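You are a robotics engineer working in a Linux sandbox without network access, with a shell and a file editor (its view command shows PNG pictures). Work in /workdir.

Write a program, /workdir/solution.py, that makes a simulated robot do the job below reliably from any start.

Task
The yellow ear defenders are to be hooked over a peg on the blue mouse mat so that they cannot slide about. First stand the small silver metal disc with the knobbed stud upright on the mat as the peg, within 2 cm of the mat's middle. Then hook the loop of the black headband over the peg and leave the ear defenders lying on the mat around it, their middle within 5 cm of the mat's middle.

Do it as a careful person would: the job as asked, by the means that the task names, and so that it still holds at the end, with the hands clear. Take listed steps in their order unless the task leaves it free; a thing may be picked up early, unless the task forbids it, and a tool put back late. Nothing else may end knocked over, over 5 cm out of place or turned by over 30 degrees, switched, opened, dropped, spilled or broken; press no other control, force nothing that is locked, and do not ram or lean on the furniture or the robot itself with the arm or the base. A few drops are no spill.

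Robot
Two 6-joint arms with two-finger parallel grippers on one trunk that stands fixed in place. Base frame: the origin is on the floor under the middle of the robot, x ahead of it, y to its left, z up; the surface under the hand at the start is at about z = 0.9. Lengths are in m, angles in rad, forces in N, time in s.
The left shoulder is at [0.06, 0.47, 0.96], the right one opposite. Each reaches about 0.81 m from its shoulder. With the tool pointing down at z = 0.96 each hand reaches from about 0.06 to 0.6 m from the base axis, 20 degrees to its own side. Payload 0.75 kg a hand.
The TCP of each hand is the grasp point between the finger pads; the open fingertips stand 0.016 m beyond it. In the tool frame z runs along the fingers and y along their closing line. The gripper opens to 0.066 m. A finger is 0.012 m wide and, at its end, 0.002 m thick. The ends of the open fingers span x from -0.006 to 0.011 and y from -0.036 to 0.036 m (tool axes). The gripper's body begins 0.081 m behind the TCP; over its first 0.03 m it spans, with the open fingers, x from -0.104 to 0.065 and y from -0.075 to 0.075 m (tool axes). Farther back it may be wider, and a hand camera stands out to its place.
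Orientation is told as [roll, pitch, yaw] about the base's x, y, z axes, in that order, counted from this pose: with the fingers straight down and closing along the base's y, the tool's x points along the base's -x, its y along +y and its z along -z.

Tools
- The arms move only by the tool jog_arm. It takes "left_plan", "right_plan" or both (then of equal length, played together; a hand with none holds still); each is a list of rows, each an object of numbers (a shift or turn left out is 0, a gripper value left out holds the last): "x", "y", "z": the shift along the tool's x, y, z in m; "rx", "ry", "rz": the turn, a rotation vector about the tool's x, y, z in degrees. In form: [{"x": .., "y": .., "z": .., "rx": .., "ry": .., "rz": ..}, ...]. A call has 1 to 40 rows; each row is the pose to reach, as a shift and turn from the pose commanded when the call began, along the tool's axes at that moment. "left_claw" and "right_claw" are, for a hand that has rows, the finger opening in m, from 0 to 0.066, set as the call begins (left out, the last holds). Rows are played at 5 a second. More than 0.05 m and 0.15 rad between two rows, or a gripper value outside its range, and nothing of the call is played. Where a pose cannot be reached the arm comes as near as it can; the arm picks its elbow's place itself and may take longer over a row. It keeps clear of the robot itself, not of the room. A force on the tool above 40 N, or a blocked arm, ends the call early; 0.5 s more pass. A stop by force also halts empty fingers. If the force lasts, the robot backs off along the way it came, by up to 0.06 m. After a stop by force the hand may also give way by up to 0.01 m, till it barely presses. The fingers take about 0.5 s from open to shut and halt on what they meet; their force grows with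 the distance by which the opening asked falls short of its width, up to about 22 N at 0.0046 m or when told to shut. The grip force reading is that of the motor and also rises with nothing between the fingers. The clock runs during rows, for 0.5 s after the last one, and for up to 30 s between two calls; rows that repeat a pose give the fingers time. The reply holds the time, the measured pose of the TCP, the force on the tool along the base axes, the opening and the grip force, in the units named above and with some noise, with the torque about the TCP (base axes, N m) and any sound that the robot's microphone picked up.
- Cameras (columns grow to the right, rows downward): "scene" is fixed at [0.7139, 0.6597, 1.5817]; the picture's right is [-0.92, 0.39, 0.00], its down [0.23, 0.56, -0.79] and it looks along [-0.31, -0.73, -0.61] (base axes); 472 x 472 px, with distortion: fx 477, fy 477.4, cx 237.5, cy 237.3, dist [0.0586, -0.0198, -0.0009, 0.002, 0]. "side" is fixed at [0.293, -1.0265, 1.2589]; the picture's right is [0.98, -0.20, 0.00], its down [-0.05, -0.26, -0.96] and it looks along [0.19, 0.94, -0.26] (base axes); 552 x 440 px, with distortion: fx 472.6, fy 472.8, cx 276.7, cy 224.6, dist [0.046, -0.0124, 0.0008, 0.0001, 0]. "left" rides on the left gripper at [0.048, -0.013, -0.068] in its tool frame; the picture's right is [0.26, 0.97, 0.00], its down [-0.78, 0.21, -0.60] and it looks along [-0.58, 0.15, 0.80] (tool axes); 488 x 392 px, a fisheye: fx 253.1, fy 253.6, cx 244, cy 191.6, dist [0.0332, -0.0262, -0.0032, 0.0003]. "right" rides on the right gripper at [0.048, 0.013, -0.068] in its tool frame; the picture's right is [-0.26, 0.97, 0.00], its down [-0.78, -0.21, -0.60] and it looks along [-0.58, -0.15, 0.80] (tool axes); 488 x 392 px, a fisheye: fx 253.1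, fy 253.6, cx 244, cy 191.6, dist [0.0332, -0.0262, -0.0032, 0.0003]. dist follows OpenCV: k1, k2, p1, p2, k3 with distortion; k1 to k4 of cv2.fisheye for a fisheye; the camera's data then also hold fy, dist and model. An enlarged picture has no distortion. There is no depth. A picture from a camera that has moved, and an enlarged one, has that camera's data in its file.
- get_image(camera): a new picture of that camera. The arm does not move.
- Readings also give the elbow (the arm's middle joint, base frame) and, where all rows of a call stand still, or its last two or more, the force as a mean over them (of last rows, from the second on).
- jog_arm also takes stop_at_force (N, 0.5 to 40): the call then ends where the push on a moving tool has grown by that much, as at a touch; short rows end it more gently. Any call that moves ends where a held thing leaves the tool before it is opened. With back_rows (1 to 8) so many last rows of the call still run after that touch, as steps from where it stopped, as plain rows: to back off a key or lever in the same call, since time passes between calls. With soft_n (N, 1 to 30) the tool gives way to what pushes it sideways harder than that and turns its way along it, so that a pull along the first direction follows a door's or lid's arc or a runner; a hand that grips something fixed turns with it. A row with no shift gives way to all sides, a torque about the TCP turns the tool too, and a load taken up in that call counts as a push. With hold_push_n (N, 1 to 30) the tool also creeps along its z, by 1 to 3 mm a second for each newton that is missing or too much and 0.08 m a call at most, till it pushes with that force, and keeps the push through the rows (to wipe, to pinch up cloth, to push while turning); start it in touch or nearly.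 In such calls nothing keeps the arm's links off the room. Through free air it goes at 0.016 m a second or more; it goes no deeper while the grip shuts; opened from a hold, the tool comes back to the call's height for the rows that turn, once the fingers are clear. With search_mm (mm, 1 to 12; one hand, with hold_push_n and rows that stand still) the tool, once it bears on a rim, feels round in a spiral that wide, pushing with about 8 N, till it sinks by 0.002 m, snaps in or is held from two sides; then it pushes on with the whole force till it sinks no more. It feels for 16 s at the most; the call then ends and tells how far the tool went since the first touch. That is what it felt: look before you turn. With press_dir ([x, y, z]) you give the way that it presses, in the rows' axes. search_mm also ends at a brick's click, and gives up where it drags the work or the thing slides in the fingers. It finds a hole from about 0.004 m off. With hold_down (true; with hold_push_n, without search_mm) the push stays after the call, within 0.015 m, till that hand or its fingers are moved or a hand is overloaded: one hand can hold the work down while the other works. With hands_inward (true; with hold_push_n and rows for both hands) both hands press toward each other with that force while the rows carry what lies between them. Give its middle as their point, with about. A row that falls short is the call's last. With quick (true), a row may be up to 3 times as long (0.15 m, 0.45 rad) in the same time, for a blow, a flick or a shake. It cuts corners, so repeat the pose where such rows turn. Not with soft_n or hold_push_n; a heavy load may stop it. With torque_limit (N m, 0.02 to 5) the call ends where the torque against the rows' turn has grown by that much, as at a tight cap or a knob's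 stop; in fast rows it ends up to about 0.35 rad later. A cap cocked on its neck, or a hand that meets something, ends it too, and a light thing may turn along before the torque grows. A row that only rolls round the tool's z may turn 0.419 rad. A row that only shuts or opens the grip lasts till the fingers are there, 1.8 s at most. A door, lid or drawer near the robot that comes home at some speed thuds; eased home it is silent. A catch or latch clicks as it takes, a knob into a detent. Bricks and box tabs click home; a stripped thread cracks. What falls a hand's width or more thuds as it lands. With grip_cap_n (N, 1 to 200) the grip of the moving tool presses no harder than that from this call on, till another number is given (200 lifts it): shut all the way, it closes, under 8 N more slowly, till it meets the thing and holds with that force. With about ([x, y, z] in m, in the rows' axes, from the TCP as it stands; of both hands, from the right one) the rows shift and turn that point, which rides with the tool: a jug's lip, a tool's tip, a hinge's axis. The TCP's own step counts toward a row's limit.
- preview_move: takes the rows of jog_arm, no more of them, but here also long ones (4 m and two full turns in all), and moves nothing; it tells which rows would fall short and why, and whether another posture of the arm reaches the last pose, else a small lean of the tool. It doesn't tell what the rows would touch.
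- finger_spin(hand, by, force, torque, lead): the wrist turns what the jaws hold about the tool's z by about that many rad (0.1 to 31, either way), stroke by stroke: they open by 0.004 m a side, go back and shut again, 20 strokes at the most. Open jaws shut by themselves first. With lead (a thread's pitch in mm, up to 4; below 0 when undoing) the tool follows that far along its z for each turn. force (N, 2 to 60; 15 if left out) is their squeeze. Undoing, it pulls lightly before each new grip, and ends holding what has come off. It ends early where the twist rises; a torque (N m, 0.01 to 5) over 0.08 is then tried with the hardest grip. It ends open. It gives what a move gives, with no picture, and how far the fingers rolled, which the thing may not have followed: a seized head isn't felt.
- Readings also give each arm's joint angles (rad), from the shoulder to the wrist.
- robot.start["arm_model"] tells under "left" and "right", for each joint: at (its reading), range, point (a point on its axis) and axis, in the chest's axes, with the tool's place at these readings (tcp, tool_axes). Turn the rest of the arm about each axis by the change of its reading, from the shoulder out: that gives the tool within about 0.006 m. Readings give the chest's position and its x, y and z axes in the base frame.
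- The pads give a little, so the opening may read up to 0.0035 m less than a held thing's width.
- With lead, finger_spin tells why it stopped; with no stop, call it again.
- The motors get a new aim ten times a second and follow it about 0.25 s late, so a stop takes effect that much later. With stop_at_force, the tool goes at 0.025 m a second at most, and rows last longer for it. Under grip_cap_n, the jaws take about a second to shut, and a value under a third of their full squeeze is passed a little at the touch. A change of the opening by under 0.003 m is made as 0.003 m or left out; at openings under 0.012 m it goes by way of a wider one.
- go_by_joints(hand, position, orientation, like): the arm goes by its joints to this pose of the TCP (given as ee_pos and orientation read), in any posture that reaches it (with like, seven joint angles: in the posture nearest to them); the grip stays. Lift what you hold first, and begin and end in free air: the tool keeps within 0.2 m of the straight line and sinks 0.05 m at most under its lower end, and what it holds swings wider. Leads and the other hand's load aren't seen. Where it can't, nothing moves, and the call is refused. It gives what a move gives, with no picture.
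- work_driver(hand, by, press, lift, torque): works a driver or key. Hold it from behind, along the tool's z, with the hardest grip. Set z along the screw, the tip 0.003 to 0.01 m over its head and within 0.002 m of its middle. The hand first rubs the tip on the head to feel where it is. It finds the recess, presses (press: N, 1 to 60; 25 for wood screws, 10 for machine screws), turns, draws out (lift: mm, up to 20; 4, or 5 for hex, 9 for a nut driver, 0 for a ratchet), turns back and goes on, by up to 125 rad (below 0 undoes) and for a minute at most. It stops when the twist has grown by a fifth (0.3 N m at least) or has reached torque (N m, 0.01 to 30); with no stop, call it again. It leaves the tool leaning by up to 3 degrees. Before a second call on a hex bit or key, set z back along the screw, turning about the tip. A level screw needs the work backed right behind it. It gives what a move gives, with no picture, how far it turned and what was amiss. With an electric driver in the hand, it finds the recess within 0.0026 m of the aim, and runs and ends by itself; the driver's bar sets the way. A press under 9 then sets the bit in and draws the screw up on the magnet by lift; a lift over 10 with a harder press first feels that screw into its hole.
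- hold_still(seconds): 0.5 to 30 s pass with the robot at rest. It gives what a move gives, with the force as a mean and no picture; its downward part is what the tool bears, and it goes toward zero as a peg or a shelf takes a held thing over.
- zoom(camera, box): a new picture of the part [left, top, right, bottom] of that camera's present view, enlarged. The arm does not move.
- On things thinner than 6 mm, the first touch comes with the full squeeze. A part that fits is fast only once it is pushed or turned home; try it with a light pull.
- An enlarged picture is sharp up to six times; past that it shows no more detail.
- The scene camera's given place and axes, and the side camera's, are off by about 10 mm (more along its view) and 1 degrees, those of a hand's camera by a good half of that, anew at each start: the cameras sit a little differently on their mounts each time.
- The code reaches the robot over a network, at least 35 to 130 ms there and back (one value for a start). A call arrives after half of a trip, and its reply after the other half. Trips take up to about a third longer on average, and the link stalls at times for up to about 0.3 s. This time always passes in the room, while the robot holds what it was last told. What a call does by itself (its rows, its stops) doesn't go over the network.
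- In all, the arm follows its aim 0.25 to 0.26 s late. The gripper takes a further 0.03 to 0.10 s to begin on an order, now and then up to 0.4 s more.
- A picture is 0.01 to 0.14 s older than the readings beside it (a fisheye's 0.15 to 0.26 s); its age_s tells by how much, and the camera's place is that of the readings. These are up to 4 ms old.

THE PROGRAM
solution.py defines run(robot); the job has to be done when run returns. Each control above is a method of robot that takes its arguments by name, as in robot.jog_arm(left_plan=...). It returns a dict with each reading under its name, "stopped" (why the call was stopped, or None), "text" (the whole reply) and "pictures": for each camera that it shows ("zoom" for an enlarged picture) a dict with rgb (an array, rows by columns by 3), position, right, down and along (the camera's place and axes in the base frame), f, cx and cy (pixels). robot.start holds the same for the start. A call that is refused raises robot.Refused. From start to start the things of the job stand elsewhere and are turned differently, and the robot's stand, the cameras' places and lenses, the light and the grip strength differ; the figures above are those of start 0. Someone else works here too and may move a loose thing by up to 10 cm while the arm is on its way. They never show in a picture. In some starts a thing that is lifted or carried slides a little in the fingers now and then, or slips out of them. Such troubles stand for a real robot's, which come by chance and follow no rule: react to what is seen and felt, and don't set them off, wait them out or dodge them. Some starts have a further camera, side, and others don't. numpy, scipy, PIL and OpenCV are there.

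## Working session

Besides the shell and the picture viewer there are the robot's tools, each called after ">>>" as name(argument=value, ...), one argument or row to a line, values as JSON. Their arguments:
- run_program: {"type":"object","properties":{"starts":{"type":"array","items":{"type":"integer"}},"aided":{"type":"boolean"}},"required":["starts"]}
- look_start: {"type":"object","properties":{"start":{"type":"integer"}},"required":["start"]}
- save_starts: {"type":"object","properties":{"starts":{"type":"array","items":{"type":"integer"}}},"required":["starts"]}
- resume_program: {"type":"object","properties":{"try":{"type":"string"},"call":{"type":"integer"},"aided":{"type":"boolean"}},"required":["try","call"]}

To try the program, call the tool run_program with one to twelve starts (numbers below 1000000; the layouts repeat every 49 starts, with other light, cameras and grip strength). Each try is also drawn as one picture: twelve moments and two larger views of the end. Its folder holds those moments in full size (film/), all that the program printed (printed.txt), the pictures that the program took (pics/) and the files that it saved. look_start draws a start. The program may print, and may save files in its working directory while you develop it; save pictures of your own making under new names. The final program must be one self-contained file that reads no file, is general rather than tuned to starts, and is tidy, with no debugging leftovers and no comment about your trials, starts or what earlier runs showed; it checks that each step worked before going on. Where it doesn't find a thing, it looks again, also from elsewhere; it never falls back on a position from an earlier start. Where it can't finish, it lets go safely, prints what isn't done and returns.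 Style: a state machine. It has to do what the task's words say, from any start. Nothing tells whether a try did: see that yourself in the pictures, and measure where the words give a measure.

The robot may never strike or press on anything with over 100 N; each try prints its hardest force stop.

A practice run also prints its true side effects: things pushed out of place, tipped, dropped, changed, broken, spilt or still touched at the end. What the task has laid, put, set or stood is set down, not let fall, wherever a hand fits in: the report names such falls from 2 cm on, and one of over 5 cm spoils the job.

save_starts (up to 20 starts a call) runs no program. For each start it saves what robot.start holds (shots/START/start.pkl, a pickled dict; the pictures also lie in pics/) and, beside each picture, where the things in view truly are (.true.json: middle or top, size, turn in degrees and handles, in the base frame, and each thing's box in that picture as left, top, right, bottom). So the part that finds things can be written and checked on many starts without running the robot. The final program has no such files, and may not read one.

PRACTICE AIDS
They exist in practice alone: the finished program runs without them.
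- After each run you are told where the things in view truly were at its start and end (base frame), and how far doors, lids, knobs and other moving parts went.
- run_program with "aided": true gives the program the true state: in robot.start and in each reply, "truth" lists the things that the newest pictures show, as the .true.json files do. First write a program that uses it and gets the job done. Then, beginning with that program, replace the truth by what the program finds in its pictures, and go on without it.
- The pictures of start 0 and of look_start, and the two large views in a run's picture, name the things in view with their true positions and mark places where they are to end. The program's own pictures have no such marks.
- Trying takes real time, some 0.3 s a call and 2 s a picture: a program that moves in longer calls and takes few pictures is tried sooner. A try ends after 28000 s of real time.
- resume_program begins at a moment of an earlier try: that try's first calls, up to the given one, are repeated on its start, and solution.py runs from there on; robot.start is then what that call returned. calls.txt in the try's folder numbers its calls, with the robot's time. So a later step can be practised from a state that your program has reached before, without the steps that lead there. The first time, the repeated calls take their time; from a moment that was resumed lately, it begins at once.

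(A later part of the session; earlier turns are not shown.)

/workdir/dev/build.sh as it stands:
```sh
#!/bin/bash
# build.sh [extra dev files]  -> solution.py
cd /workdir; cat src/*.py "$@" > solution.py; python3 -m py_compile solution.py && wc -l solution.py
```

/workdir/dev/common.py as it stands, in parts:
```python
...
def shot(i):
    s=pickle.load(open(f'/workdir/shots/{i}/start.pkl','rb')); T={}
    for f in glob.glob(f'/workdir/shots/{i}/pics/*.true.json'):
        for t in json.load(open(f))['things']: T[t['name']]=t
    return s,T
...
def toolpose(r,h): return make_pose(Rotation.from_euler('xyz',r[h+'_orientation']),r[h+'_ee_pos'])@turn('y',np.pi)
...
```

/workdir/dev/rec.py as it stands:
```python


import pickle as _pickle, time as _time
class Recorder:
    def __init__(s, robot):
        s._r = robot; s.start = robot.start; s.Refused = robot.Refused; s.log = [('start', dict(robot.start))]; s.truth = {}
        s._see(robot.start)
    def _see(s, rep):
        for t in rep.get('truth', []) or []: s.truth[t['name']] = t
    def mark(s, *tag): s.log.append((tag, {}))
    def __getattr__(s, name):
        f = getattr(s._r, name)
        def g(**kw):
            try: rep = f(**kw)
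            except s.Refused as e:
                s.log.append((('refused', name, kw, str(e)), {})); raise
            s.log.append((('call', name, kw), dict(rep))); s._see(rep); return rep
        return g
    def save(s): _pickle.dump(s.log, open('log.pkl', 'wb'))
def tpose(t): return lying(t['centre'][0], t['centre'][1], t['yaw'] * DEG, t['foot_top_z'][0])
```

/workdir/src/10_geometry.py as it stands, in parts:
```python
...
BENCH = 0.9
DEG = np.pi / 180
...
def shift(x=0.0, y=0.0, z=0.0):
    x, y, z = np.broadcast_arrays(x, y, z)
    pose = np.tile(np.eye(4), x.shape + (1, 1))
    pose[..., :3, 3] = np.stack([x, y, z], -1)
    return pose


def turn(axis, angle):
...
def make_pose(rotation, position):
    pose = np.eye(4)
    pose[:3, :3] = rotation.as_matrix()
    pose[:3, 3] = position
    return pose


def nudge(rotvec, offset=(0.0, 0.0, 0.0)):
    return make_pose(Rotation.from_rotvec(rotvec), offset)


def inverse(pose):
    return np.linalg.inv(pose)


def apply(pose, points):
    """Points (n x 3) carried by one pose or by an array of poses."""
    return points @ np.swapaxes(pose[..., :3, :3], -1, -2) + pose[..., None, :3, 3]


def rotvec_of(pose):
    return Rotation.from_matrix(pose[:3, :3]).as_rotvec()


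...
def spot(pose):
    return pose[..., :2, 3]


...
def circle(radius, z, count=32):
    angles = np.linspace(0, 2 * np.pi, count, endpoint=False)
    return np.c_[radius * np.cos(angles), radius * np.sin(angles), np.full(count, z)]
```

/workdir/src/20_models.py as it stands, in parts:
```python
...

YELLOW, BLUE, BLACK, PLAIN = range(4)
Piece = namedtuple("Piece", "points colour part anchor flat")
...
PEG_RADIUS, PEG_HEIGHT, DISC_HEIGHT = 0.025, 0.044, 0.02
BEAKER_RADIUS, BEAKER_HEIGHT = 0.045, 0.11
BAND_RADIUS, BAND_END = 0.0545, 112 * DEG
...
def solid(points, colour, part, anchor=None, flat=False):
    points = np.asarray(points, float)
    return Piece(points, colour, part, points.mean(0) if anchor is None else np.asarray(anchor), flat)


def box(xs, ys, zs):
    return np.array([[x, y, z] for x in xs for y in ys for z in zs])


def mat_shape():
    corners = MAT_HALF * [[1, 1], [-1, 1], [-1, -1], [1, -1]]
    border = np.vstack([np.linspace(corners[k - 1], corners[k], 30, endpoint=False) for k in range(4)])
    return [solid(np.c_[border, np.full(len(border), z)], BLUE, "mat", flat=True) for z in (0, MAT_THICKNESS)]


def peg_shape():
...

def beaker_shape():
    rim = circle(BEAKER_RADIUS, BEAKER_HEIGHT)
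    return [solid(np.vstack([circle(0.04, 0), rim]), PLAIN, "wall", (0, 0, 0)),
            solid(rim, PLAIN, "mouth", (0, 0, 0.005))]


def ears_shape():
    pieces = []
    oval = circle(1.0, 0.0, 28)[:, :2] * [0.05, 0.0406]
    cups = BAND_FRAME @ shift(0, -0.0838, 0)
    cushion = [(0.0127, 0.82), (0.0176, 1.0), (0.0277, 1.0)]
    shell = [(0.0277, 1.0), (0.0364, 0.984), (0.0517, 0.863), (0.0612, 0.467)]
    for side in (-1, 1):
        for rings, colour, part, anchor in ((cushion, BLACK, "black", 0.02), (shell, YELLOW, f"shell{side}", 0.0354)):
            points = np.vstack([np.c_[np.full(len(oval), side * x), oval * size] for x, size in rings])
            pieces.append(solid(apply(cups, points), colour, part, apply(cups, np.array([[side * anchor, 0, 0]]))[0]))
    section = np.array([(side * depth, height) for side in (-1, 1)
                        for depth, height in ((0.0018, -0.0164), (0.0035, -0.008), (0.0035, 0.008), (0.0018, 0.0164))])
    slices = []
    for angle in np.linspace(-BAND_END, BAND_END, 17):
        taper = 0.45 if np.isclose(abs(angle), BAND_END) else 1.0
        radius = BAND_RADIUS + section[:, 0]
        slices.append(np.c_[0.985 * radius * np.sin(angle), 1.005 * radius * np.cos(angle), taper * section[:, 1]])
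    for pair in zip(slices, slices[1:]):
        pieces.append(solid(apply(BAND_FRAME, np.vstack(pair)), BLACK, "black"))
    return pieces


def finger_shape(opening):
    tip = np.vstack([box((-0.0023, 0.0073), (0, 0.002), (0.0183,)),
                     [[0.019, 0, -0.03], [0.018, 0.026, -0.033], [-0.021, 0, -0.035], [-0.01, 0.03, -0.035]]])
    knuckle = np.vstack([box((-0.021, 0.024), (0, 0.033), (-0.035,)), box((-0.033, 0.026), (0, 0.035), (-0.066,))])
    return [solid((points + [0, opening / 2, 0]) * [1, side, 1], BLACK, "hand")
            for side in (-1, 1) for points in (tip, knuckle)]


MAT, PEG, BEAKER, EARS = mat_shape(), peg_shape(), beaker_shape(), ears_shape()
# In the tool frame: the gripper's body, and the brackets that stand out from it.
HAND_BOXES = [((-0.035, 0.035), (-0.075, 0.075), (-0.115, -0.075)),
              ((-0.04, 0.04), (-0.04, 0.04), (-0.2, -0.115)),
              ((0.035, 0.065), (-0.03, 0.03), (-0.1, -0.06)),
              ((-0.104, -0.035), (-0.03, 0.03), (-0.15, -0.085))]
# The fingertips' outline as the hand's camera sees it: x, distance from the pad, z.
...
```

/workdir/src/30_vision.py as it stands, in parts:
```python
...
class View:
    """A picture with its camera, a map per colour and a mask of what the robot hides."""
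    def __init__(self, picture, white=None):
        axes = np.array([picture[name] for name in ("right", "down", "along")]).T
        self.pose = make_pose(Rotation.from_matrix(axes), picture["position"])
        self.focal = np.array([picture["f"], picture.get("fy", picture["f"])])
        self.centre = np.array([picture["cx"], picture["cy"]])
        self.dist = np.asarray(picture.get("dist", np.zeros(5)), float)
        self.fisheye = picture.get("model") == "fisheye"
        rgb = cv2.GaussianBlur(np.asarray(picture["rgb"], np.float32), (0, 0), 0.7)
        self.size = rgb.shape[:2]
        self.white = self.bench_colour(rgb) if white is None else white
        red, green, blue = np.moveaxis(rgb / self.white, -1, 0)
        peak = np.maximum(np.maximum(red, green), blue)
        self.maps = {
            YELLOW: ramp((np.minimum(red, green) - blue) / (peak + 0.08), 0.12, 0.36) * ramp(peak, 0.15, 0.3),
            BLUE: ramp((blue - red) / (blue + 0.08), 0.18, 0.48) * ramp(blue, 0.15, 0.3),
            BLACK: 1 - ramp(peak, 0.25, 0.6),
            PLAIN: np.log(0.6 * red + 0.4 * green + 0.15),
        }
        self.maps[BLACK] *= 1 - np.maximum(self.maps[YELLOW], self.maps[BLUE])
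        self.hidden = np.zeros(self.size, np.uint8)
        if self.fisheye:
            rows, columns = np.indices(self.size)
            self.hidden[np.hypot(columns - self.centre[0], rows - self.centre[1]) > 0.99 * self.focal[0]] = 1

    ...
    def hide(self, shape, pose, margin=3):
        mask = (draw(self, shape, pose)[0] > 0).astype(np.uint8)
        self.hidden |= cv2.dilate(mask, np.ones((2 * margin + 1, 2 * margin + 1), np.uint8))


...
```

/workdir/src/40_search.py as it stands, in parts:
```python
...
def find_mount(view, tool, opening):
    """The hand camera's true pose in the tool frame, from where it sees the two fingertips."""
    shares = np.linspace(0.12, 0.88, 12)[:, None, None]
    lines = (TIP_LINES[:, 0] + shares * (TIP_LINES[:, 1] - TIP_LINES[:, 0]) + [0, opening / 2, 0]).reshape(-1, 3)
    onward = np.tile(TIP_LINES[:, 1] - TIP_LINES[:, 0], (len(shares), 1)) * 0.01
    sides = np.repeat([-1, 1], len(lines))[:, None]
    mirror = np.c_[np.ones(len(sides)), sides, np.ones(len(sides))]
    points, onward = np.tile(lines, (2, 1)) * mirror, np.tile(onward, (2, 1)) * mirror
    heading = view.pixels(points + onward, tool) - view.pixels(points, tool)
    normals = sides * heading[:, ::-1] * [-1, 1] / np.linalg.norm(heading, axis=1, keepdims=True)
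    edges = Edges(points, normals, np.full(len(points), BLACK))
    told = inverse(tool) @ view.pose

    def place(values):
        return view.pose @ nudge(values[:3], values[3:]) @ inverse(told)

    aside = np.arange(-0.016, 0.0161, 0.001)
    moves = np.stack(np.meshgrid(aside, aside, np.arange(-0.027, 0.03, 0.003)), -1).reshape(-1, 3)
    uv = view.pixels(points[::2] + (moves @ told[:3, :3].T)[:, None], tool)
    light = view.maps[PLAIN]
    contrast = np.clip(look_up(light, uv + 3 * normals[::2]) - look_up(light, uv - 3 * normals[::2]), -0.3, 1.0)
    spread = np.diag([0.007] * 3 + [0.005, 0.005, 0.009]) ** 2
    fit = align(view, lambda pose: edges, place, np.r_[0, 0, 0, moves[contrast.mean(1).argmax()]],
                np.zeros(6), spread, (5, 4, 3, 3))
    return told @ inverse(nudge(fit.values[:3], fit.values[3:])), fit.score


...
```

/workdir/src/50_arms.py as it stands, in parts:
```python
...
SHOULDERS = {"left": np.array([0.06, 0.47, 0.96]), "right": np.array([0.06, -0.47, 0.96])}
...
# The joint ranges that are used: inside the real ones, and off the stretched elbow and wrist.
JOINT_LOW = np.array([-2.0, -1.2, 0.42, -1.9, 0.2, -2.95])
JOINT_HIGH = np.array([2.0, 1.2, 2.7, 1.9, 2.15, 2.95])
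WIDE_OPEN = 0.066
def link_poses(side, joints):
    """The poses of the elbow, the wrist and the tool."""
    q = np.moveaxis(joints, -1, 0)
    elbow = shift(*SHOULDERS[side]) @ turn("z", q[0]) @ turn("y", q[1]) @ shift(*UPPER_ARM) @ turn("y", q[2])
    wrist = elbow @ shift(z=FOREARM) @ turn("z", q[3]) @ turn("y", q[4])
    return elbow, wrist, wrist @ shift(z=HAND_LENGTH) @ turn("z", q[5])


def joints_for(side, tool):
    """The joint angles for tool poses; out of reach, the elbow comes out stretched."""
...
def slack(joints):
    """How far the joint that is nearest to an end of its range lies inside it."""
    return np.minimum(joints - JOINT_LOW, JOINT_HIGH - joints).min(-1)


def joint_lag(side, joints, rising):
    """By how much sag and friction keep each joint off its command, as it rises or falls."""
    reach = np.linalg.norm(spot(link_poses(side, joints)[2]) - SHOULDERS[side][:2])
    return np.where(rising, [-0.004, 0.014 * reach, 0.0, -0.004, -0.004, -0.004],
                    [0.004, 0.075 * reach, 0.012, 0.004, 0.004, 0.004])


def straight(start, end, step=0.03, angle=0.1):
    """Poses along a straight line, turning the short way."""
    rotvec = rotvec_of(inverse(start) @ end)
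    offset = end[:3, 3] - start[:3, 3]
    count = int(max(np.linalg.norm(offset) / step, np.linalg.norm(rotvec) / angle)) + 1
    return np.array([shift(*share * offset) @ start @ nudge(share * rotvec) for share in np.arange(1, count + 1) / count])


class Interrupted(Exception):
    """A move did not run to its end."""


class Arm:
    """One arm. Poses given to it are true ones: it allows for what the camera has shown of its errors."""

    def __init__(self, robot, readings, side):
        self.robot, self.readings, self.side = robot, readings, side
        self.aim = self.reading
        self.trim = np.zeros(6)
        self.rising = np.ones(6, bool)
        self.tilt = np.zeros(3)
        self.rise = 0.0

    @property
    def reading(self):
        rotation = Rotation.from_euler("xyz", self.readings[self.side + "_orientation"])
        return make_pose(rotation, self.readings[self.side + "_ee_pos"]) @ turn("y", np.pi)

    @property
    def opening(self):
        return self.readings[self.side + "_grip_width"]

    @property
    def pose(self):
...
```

View /workdir/pics/t.png

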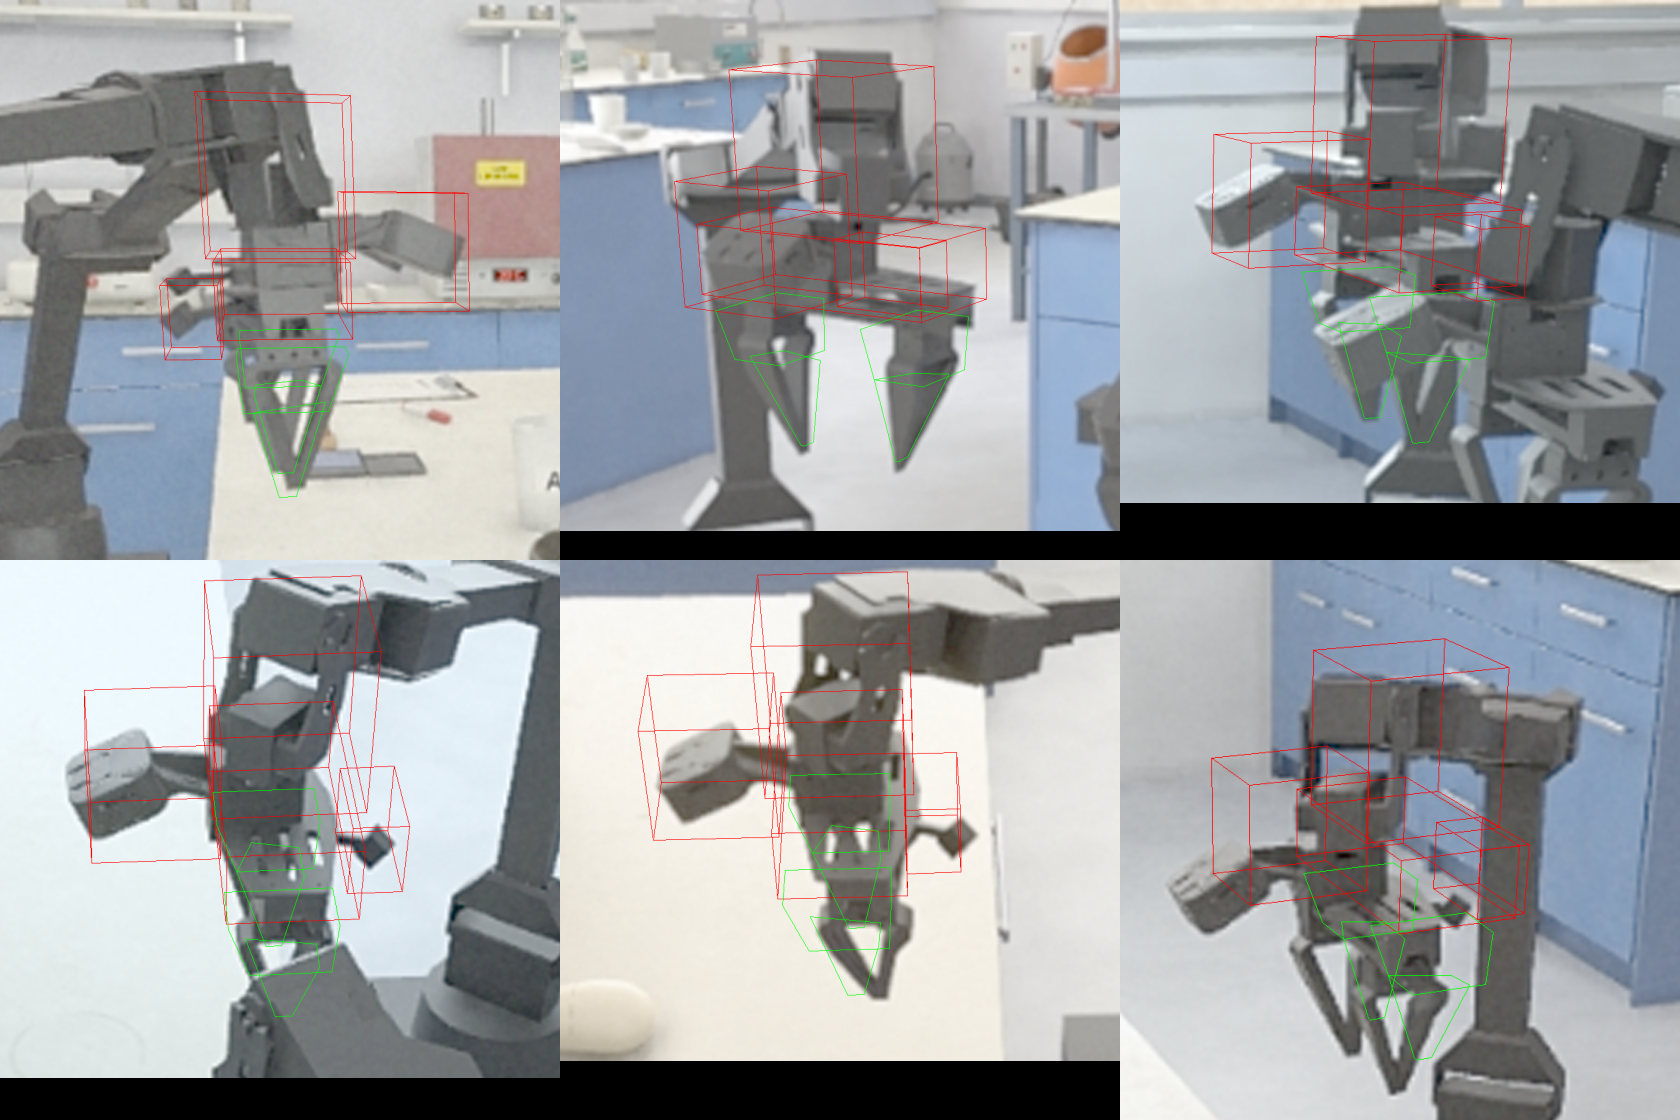

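View /workdir/pics/t2.png

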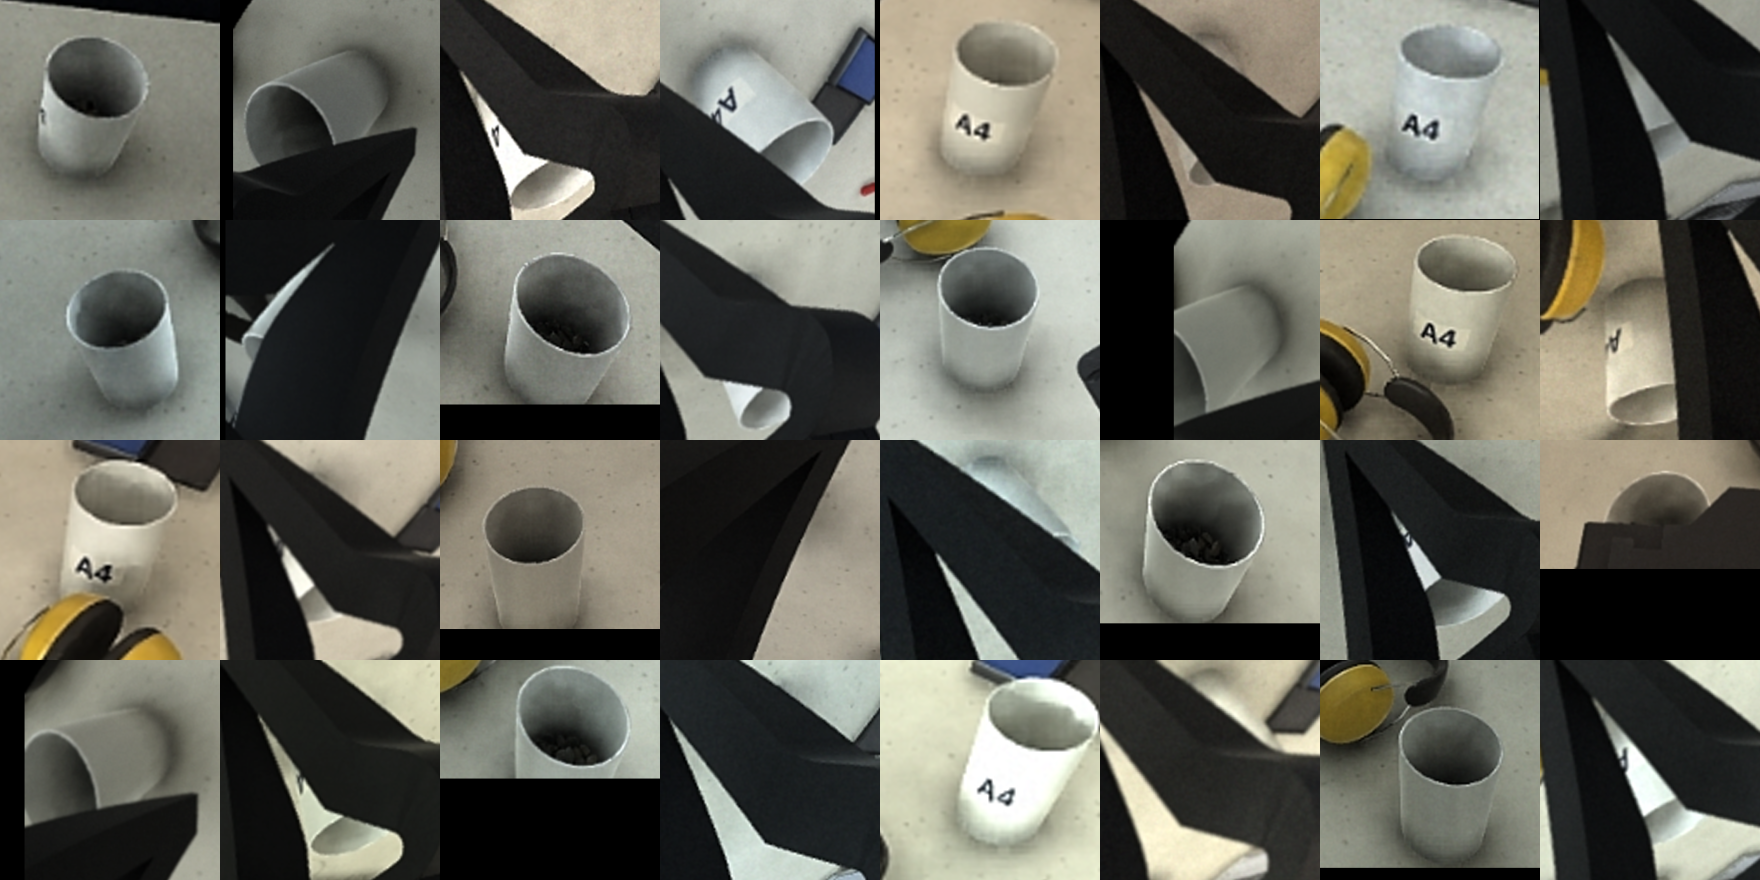

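```bash
cd /workdir && python3 - <<'EOF'
import re
s=open('src/20_models.py').read()
s=s.replace("YELLOW, BLUE, BLACK, PLAIN = range(4)","YELLOW, BLUE, BLACK, SHADE, PLAIN = range(5)")
a=s.index("def beaker_shape():"); b=s.index("def ears_shape():")
s=s[:a]+s[b:]
s=s.replace("MAT, PEG, BEAKER, EARS = mat_shape(), peg_shape(), beaker_shape(), ears_shape()",
"""MAT, PEG, EARS = mat_shape(), peg_shape(), ears_shape()
BEAKER = [solid(circle(BEAKER_RADIUS - 0.002, BEAKER_HEIGHT), SHADE, "mouth")]""")
s=s.replace("""HAND_BOXES = [((-0.035, 0.035), (-0.075, 0.075), (-0.115, -0.075)),
              ((-0.04, 0.04), (-0.04, 0.04), (-0.2, -0.115)),
              ((0.035, 0.065), (-0.03, 0.03), (-0.1, -0.06)),
              ((-0.104, -0.035), (-0.03, 0.03), (-0.15, -0.085))]""",
"""HAND_BOXES = [((-0.035, 0.035), (-0.075, 0.075), (-0.115, -0.068)),
              ((-0.04, 0.04), (-0.04, 0.04), (-0.22, -0.115)),
              ((0.035, 0.065), (-0.028, 0.028), (-0.095, -0.06)),
              ((-0.104, -0.035), (-0.028, 0.028), (-0.14, -0.088))]""")
open('src/20_models.py','w').write(s)
s=open('src/30_vision.py').read()
s=s.replace("""        self.maps[BLACK] *= 1 -""","""        self.maps[SHADE] = -2.5 * self.maps[PLAIN]
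        self.maps[BLACK] *= 1 -""")
open('src/30_vision.py','w').write(s)
EOF
cat > src/45_room.py <<'EOF'


# ---------------------------------------------------------------- room around things

def hand_points(opening):
    """Points on the outside of a hand, in the tool frame."""
    points = []
    for piece in finger_shape(opening)[::2]:
        points += [np.linspace(piece.points[tip], piece.points[root], 5) for tip, root in ((0, 6), (1, 7), (2, 4), (3, 5))]
    points += [piece.points[4:] for piece in finger_shape(opening)[1::2]]
    for xs, ys, zs in HAND_BOXES:
        points.append(box(np.linspace(*xs, 3), np.linspace(*ys, 5 if ys[1] > 0.05 else 2), zs))
    return np.vstack(points)


def off_drum(points, radius, height):
    beside, above = np.hypot(points[..., 0], points[..., 1]) - radius, points[..., 2] - height
    return np.where((beside > 0) & (above > 0), np.hypot(beside, above), np.maximum(beside, above))


def off_peg(points):
    return np.minimum(off_drum(points, PEG_RADIUS, DISC_HEIGHT), off_drum(points, 0.011, PEG_HEIGHT))


def off_beaker(points):
    return off_drum(points, BEAKER_RADIUS, BEAKER_HEIGHT)


def off_cups(points):
    x, y, z = np.moveaxis(points - [0, -0.046, 0.045], -1, 0)
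    size = ((x / 0.063) ** 4 + ((y / 0.05) ** 2 + (z / 0.04) ** 2) ** 2) ** 0.25 + 1e-9
    return np.sqrt(x * x + y * y + z * z) * (1 - 1 / size)


def off_ears(points):
    x, y, z = np.moveaxis(points - [0, 0.037, 0], -1, 0)
    return np.minimum(off_cups(points), np.maximum(np.abs(np.hypot(x, y) - BAND_RADIUS) - 0.005, z - 0.047))


DISTANCES = {"peg": off_peg, "beaker": off_beaker, "ears": off_ears}


def clearance(points, things):
    """The least distance of each set of points (... x n x 3) from the things that stand up from the bench."""
    least = np.full(points.shape[:-2], 1.0)
    for name in DISTANCES.keys() & things.keys():
        least = np.minimum(least, DISTANCES[name](apply(inverse(things[name]), points)).min(-1))
    return least
EOF
python3 - <<'EOF'
s=open('/workdir/src/50_arms.py').read()
a=s.index("def joint_lag"); 
s=s[:a]+'''def joint_lag(side, joints, rising):
    """By how much sag and friction keep each joint off its command, as it rises or falls."""
    reach = np.linalg.norm(spot(link_poses(side, joints)[2]) - SHOULDERS[side][:2])
    return np.where(rising, [-0.003, 0.014 * reach, 0.001, 0, 0, 0], [0.003, 0.085 * reach, 0.014, 0, 0, 0])


def straight(start, end, step=0.02, angle=0.1):
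    """Poses along a straight line, turning the short way."""
    rotvec = rotvec_of(inverse(start) @ end)
    offset = end[:3, 3] - start[:3, 3]
    count = int(max(np.linalg.norm(offset) / step, np.linalg.norm(rotvec) / angle)) + 1
    return np.array([shift(*share * offset) @ start @ nudge(share * rotvec) for share in np.arange(1, count + 1) / count])


def by_joints(side, start, end):
    """Joint angles from start to end, in steps that the arm takes in one row."""
    moved = np.linalg.norm(np.diff(link_poses(side, np.linspace(start, end, 9))[2][:, :3, 3], axis=0), axis=1).sum()
    return np.linspace(start, end, int(max(moved / 0.035, np.abs(end - start).max() / 0.11)) + 2)


class Setback(Exception):
    """A step did not go as planned."""


class Arm:
    """One arm. Poses given to it are true ones: it allows for what its camera has shown of its errors."""

    def __init__(self, robot, readings, side):
        self.robot, self.readings, self.side = robot, readings, side
        self.aim = self.reading
        self.trim = np.zeros(6)
        self.rising = np.ones(6, bool)
        self.tilt = np.zeros(3)
        self.rise = 0.0
        self.told_mount = self.mount = None

    @property
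    def reading(self):
        rotation = Rotation.from_euler("xyz", self.readings[self.side + "_orientation"])
        return make_pose(rotation, self.readings[self.side + "_ee_pos"]) @ turn("y", np.pi)

    @property
    def opening(self):
        return self.readings[self.side + "_grip_width"]

    @property
    def pose(self):
        return self.true_pose(self.reading)

    def roll(self, tool):
        return turn("z", joints_for(self.side, tool)[..., 5])

    def true_pose(self, reading):
        """The hand's error in aim arises before the last joint, so it does not roll with the tool."""
        roll = self.roll(reading)
        return shift(z=self.rise) @ reading @ inverse(roll) @ nudge(self.tilt) @ roll

    def joints(self, pose):
        """The joint angles that read when the tool truly has this pose."""
        roll = self.roll(pose)
        return joints_for(self.side, shift(z=-self.rise) @ pose @ inverse(roll) @ nudge(-self.tilt) @ roll)

    def correct(self, correction):
        """Takes in how the hand's true pose differs from the believed one."""
        pose, roll = correction @ self.pose, self.roll(self.reading)
        self.tilt = rotvec_of(roll @ inverse(self.reading) @ pose @ inverse(roll))
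        self.rise = pose[2, 3] - self.reading[2, 3]

    def call(self, name, **arguments):
        reply = getattr(self.robot, name)(**arguments)
        self.readings.update(reply)
        return reply

    def play(self, aims, opening=None, **options):
        """Sends commanded poses as rows. Gives why they were stopped, if they were."""
        claw = {} if opening is None else {self.side + "_claw": float(opening)}
        for first in range(0, len(aims), 40):
            batch = aims[first:first + 40]
            rows = [dict(zip(("x", "y", "z", "rx", "ry", "rz"), map(float, np.r_[step[:3, 3], rotvec_of(step) / DEG])))
                    for step in inverse(self.aim) @ batch]
            stopped = self.call("jog_arm", **{self.side + "_plan": rows}, **claw, **options)["stopped"]
            self.aim = self.reading if stopped else batch[-1]
            if stopped:
                self.trim[:] = 0
                return stopped
        return None

    def drive(self, path, opening=None, touching=False):
        """Moves through joint angles, leading each joint's command by its lag."""
        last = start = joints_for(self.side, self.reading)
        if slack(path).min() < min(slack(start), 0) - 0.13:
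            raise Setback(f"the {self.side} arm does not reach there")
        aims = [self.aim]
        for joints in path:
            moving = np.abs(joints - last) > 0.002
            self.rising = np.where(moving, joints > last, self.rising)
            last = np.where(moving, joints, last)
            command = (joints - joint_lag(self.side, joints, self.rising) - self.trim).clip(COMMAND_LOW, COMMAND_HIGH)
            aims.extend(straight(aims[-1], link_poses(self.side, command)[2], 0.048, 0.145))
        stopped = self.play(np.array(aims[1:] + aims[-1:]), opening)
        if stopped:
            raise Setback(stopped)
        if not touching:
            reached = joints_for(self.side, self.reading)
            misses = (reached - path[-1]) * (np.abs(path[-1] - start) > 0.002)
            self.trim = (self.trim + TRIM_GAIN * misses).clip(-0.03, 0.03)

    def follow(self, poses, opening=None, touching=False):
        self.drive(self.joints(poses), opening, touching)

    def move(self, pose, opening=None, step=0.02, within=0.003):
        """Goes straight to a pose, and corrects what is left of the way."""
        self.follow(straight(self.pose, pose, step), opening)
        for _ in range(3):
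            if np.linalg.norm(self.pose[:3, 3] - pose[:3, 3]) < within:
                break
            self.follow(pose[None])

    def travel(self, pose, things, opening=WIDE_OPEN):
        """Takes the empty hand to a pose by its joints, raising the arm where something is in the way."""
        path = by_joints(self.side, joints_for(self.side, self.reading), self.joints(pose))
        raises = np.arange(0, 0.6, 0.04)
        tools = self.true_pose(link_poses(self.side, path[:, None] - raises[:, None] * np.eye(6)[1])[2])
        points = apply(tools, hand_points(WIDE_OPEN))
        room = np.minimum(clearance(points, things), points[..., 2].min(-1) - BENCH - 0.02)
        needed = raises[np.argmax((room > 0.035) | (raises == raises[-1]), axis=1)]
        needed = (needed - 0.04 * np.abs(np.subtract.outer(*[np.arange(len(path))] * 2))).max(1)
        raised = path - needed[:, None] * np.eye(6)[1]
        self.drive(np.vstack([by_joints(self.side, path[0], raised[0])[1:], raised[1:],
                              by_joints(self.side, raised[-1], path[-1])[1:]]), opening)

    def set_opening(self, opening, rows=4, **options):
        self.play(np.array([self.aim] * rows), opening, **options)

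    def take_view(self):
        """A picture from the hand's camera, posed as truly as is known, with the fingers masked."""
        view = View(self.call("get_image", camera=self.side)["pictures"][self.side])
        if self.mount is None:
            self.told_mount = inverse(self.reading) @ view.pose
            self.mount, _ = find_mount(view, self.reading, self.opening)
        tool = self.true_pose(view.pose @ inverse(self.told_mount))
        view.pose = tool @ self.mount
        view.hide(finger_shape(self.opening), tool)
        return view


def pointing(side, place, lean, roll=0.0):
    """The tool at a place, its fingers leaning away from the shoulder and its camera on the shoulder's side."""
    bearing = np.arctan2(*(place[:2] - SHOULDERS[side][:2])[::-1])
    return shift(*place) @ turn("z", bearing) @ turn("y", np.pi - lean) @ turn("z", roll)


def rest_pose(side):
    """Drawn back over the shoulder's side, with the camera on the middle of the bench."""
    outward = np.sign(SHOULDERS[side][1])
    return pointing(side, SHOULDERS[side] + [0.21, -0.03 * outward, 0.2], 0.0, 0.55 * outward)
'''
s=s.replace("""JOINT_LOW = np.array([-2.0, -1.2, 0.42, -1.9, 0.2, -2.95])
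JOINT_HIGH = np.array([2.0, 1.2, 2.7, 1.9, 2.15, 2.95])""","""JOINT_LOW = np.array([-2.0, -1.2, 0.52, -1.8, 0.3, -2.88])
JOINT_HIGH = np.array([2.0, 1.16, 2.7, 1.8, 2.08, 2.88])
COMMAND_LOW = np.array([-3.0, -1.8, 0.33, -3.0, 0.1, -3.04])
COMMAND_HIGH = np.array([3.0, 1.215, 3.0, 3.0, 2.19, 3.04])
TRIM_GAIN = np.array([0.5, 0.8, 0.6, 0.3, 0.3, 0.3])""")
open('/workdir/src/50_arms.py','w').write(s)
EOF
cat > dev/e6.py <<'EOF'

def run(robot):
    r=Recorder(robot); R=dict(r.start)
    try:
        A={h:Arm(r,R,h) for h in SHOULDERS}
        for h,a in A.items():
            a.travel(rest_pose(h),{}); r.mark('moved',h,rest_pose(h),a.aim,a.trim.copy(),a.rising.copy(),'rest')
        for h,a in A.items(): a.take_view()
        for c in ('scene','side'):
            if c in r.start['pictures']: r.get_image(camera=c)
    finally: r.save()
EOF
dev/build.sh dev/rec.py dev/e6.py; python3 - <<'EOF'
import sys; sys.path.insert(0,'dev')
from common import *
for h in SHOULDERS: print(joints_for(h,rest_pose(h)),rest_pose(h))
G,M=pickle.load(open('dev/fing.pkl','rb')); E=[]
for i in range(40):
    s,T=shot(i)
    for h in SHOULDERS:
        v=View(s['pictures'][h]); t=toolpose(s,h); m,sc=find_mount(v,t,s[h+'_grip_width']); told=inverse(t)@v.pose
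        E.append(np.r_[((m[:3,3]-told[:3,3])+M[(i,h)][3:])*1000,sc])
E=np.array(E); print(np.abs(E).max(0),E.min(0),E.std(0)); print(len(hand_points(0.066)))
EOF
```

```text
762 solution.py
[-0.14 -0.43  1.65 -0.    1.92  0.55] [[-0.77  0.64  0.    0.27]
 [ 0.64  0.77 -0.    0.44]
 [-0.    0.   -1.    1.16]
 [ 0.    0.    0.    1.  ]]
[ 0.14 -0.43  1.65  0.    1.92 -0.55] [[-0.77 -0.64  0.    0.27]
 [-0.64  0.77  0.   -0.44]
 [-0.   -0.   -1.    1.16]
 [ 0.    0.    0.    1.  ]]
[2.27 5.6  6.81 1.  ] [-0.8  -2.22 -6.81  0.61] [0.56 1.25 1.71 0.08]
114
```

```bash
cd /workdir && sed -i 's/edges = Edges(points, normals, np.full(len(points), BLACK))/edges = Edges(points, normals, np.full(len(points), SHADE))/' src/40_search.py && python3 - <<'EOF'
s=open('/workdir/src/50_arms.py').read()
s=s.replace("""        self.told_mount = self.mount = None
""","""        self.told_mount = self.mount = None
        self.mount_score = -1.0
""")
s=s.replace("""        if self.mount is None:
            self.told_mount = inverse(self.reading) @ view.pose
            self.mount, _ = find_mount(view, self.reading, self.opening)
        tool = self.true_pose(view.pose @ inverse(self.told_mount))
""","""        if self.told_mount is None:
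            self.told_mount = inverse(self.reading) @ view.pose
        reading = view.pose @ inverse(self.told_mount)
        if self.mount is None or self.opening > 0.06:
            mount, score = find_mount(view, reading, self.opening)
            if score > self.mount_score:
                self.mount, self.mount_score = mount, score
        tool = self.true_pose(reading)
""")
open('/workdir/src/50_arms.py','w').write(s)
EOF
dev/build.sh dev/rec.py dev/e6.py; python3 - <<'EOF'
import sys; sys.path.insert(0,'dev')
from common import *
G,M=pickle.load(open('dev/fing.pkl','rb')); E=[]
for i in range(40):
    s,T=shot(i)
    for h in SHOULDERS:
        v=View(s['pictures'][h]); t=toolpose(s,h); m,sc=find_mount(v,t,s[h+'_grip_width']); told=inverse(t)@v.pose
        E.append(np.r_[((m[:3,3]-told[:3,3])+M[(i,h)][3:])*1000,sc])
E=np.array(E); print(np.abs(E).max(0),E.min(0),E.std(0)); print(E[np.abs(E[:,:3]).max(1)>2])
EOF
```

```text
767 solution.py
[2.03 4.71 7.32 1.  ] [-0.9  -2.98 -7.32  0.66] [0.51 1.14 1.33 0.07]
[[ 2.03  4.71 -7.32  0.96]
 [ 0.22  2.34  0.21  1.  ]
 [ 1.33 -2.98 -2.91  0.82]
 [ 1.23  4.71 -5.46  0.99]
 [-0.55 -0.11 -2.65  0.66]
 [-0.24 -2.46  0.16  0.93]
 [-0.53  2.45  0.22  0.83]
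 [ 0.6   4.28 -5.57  0.95]]
```

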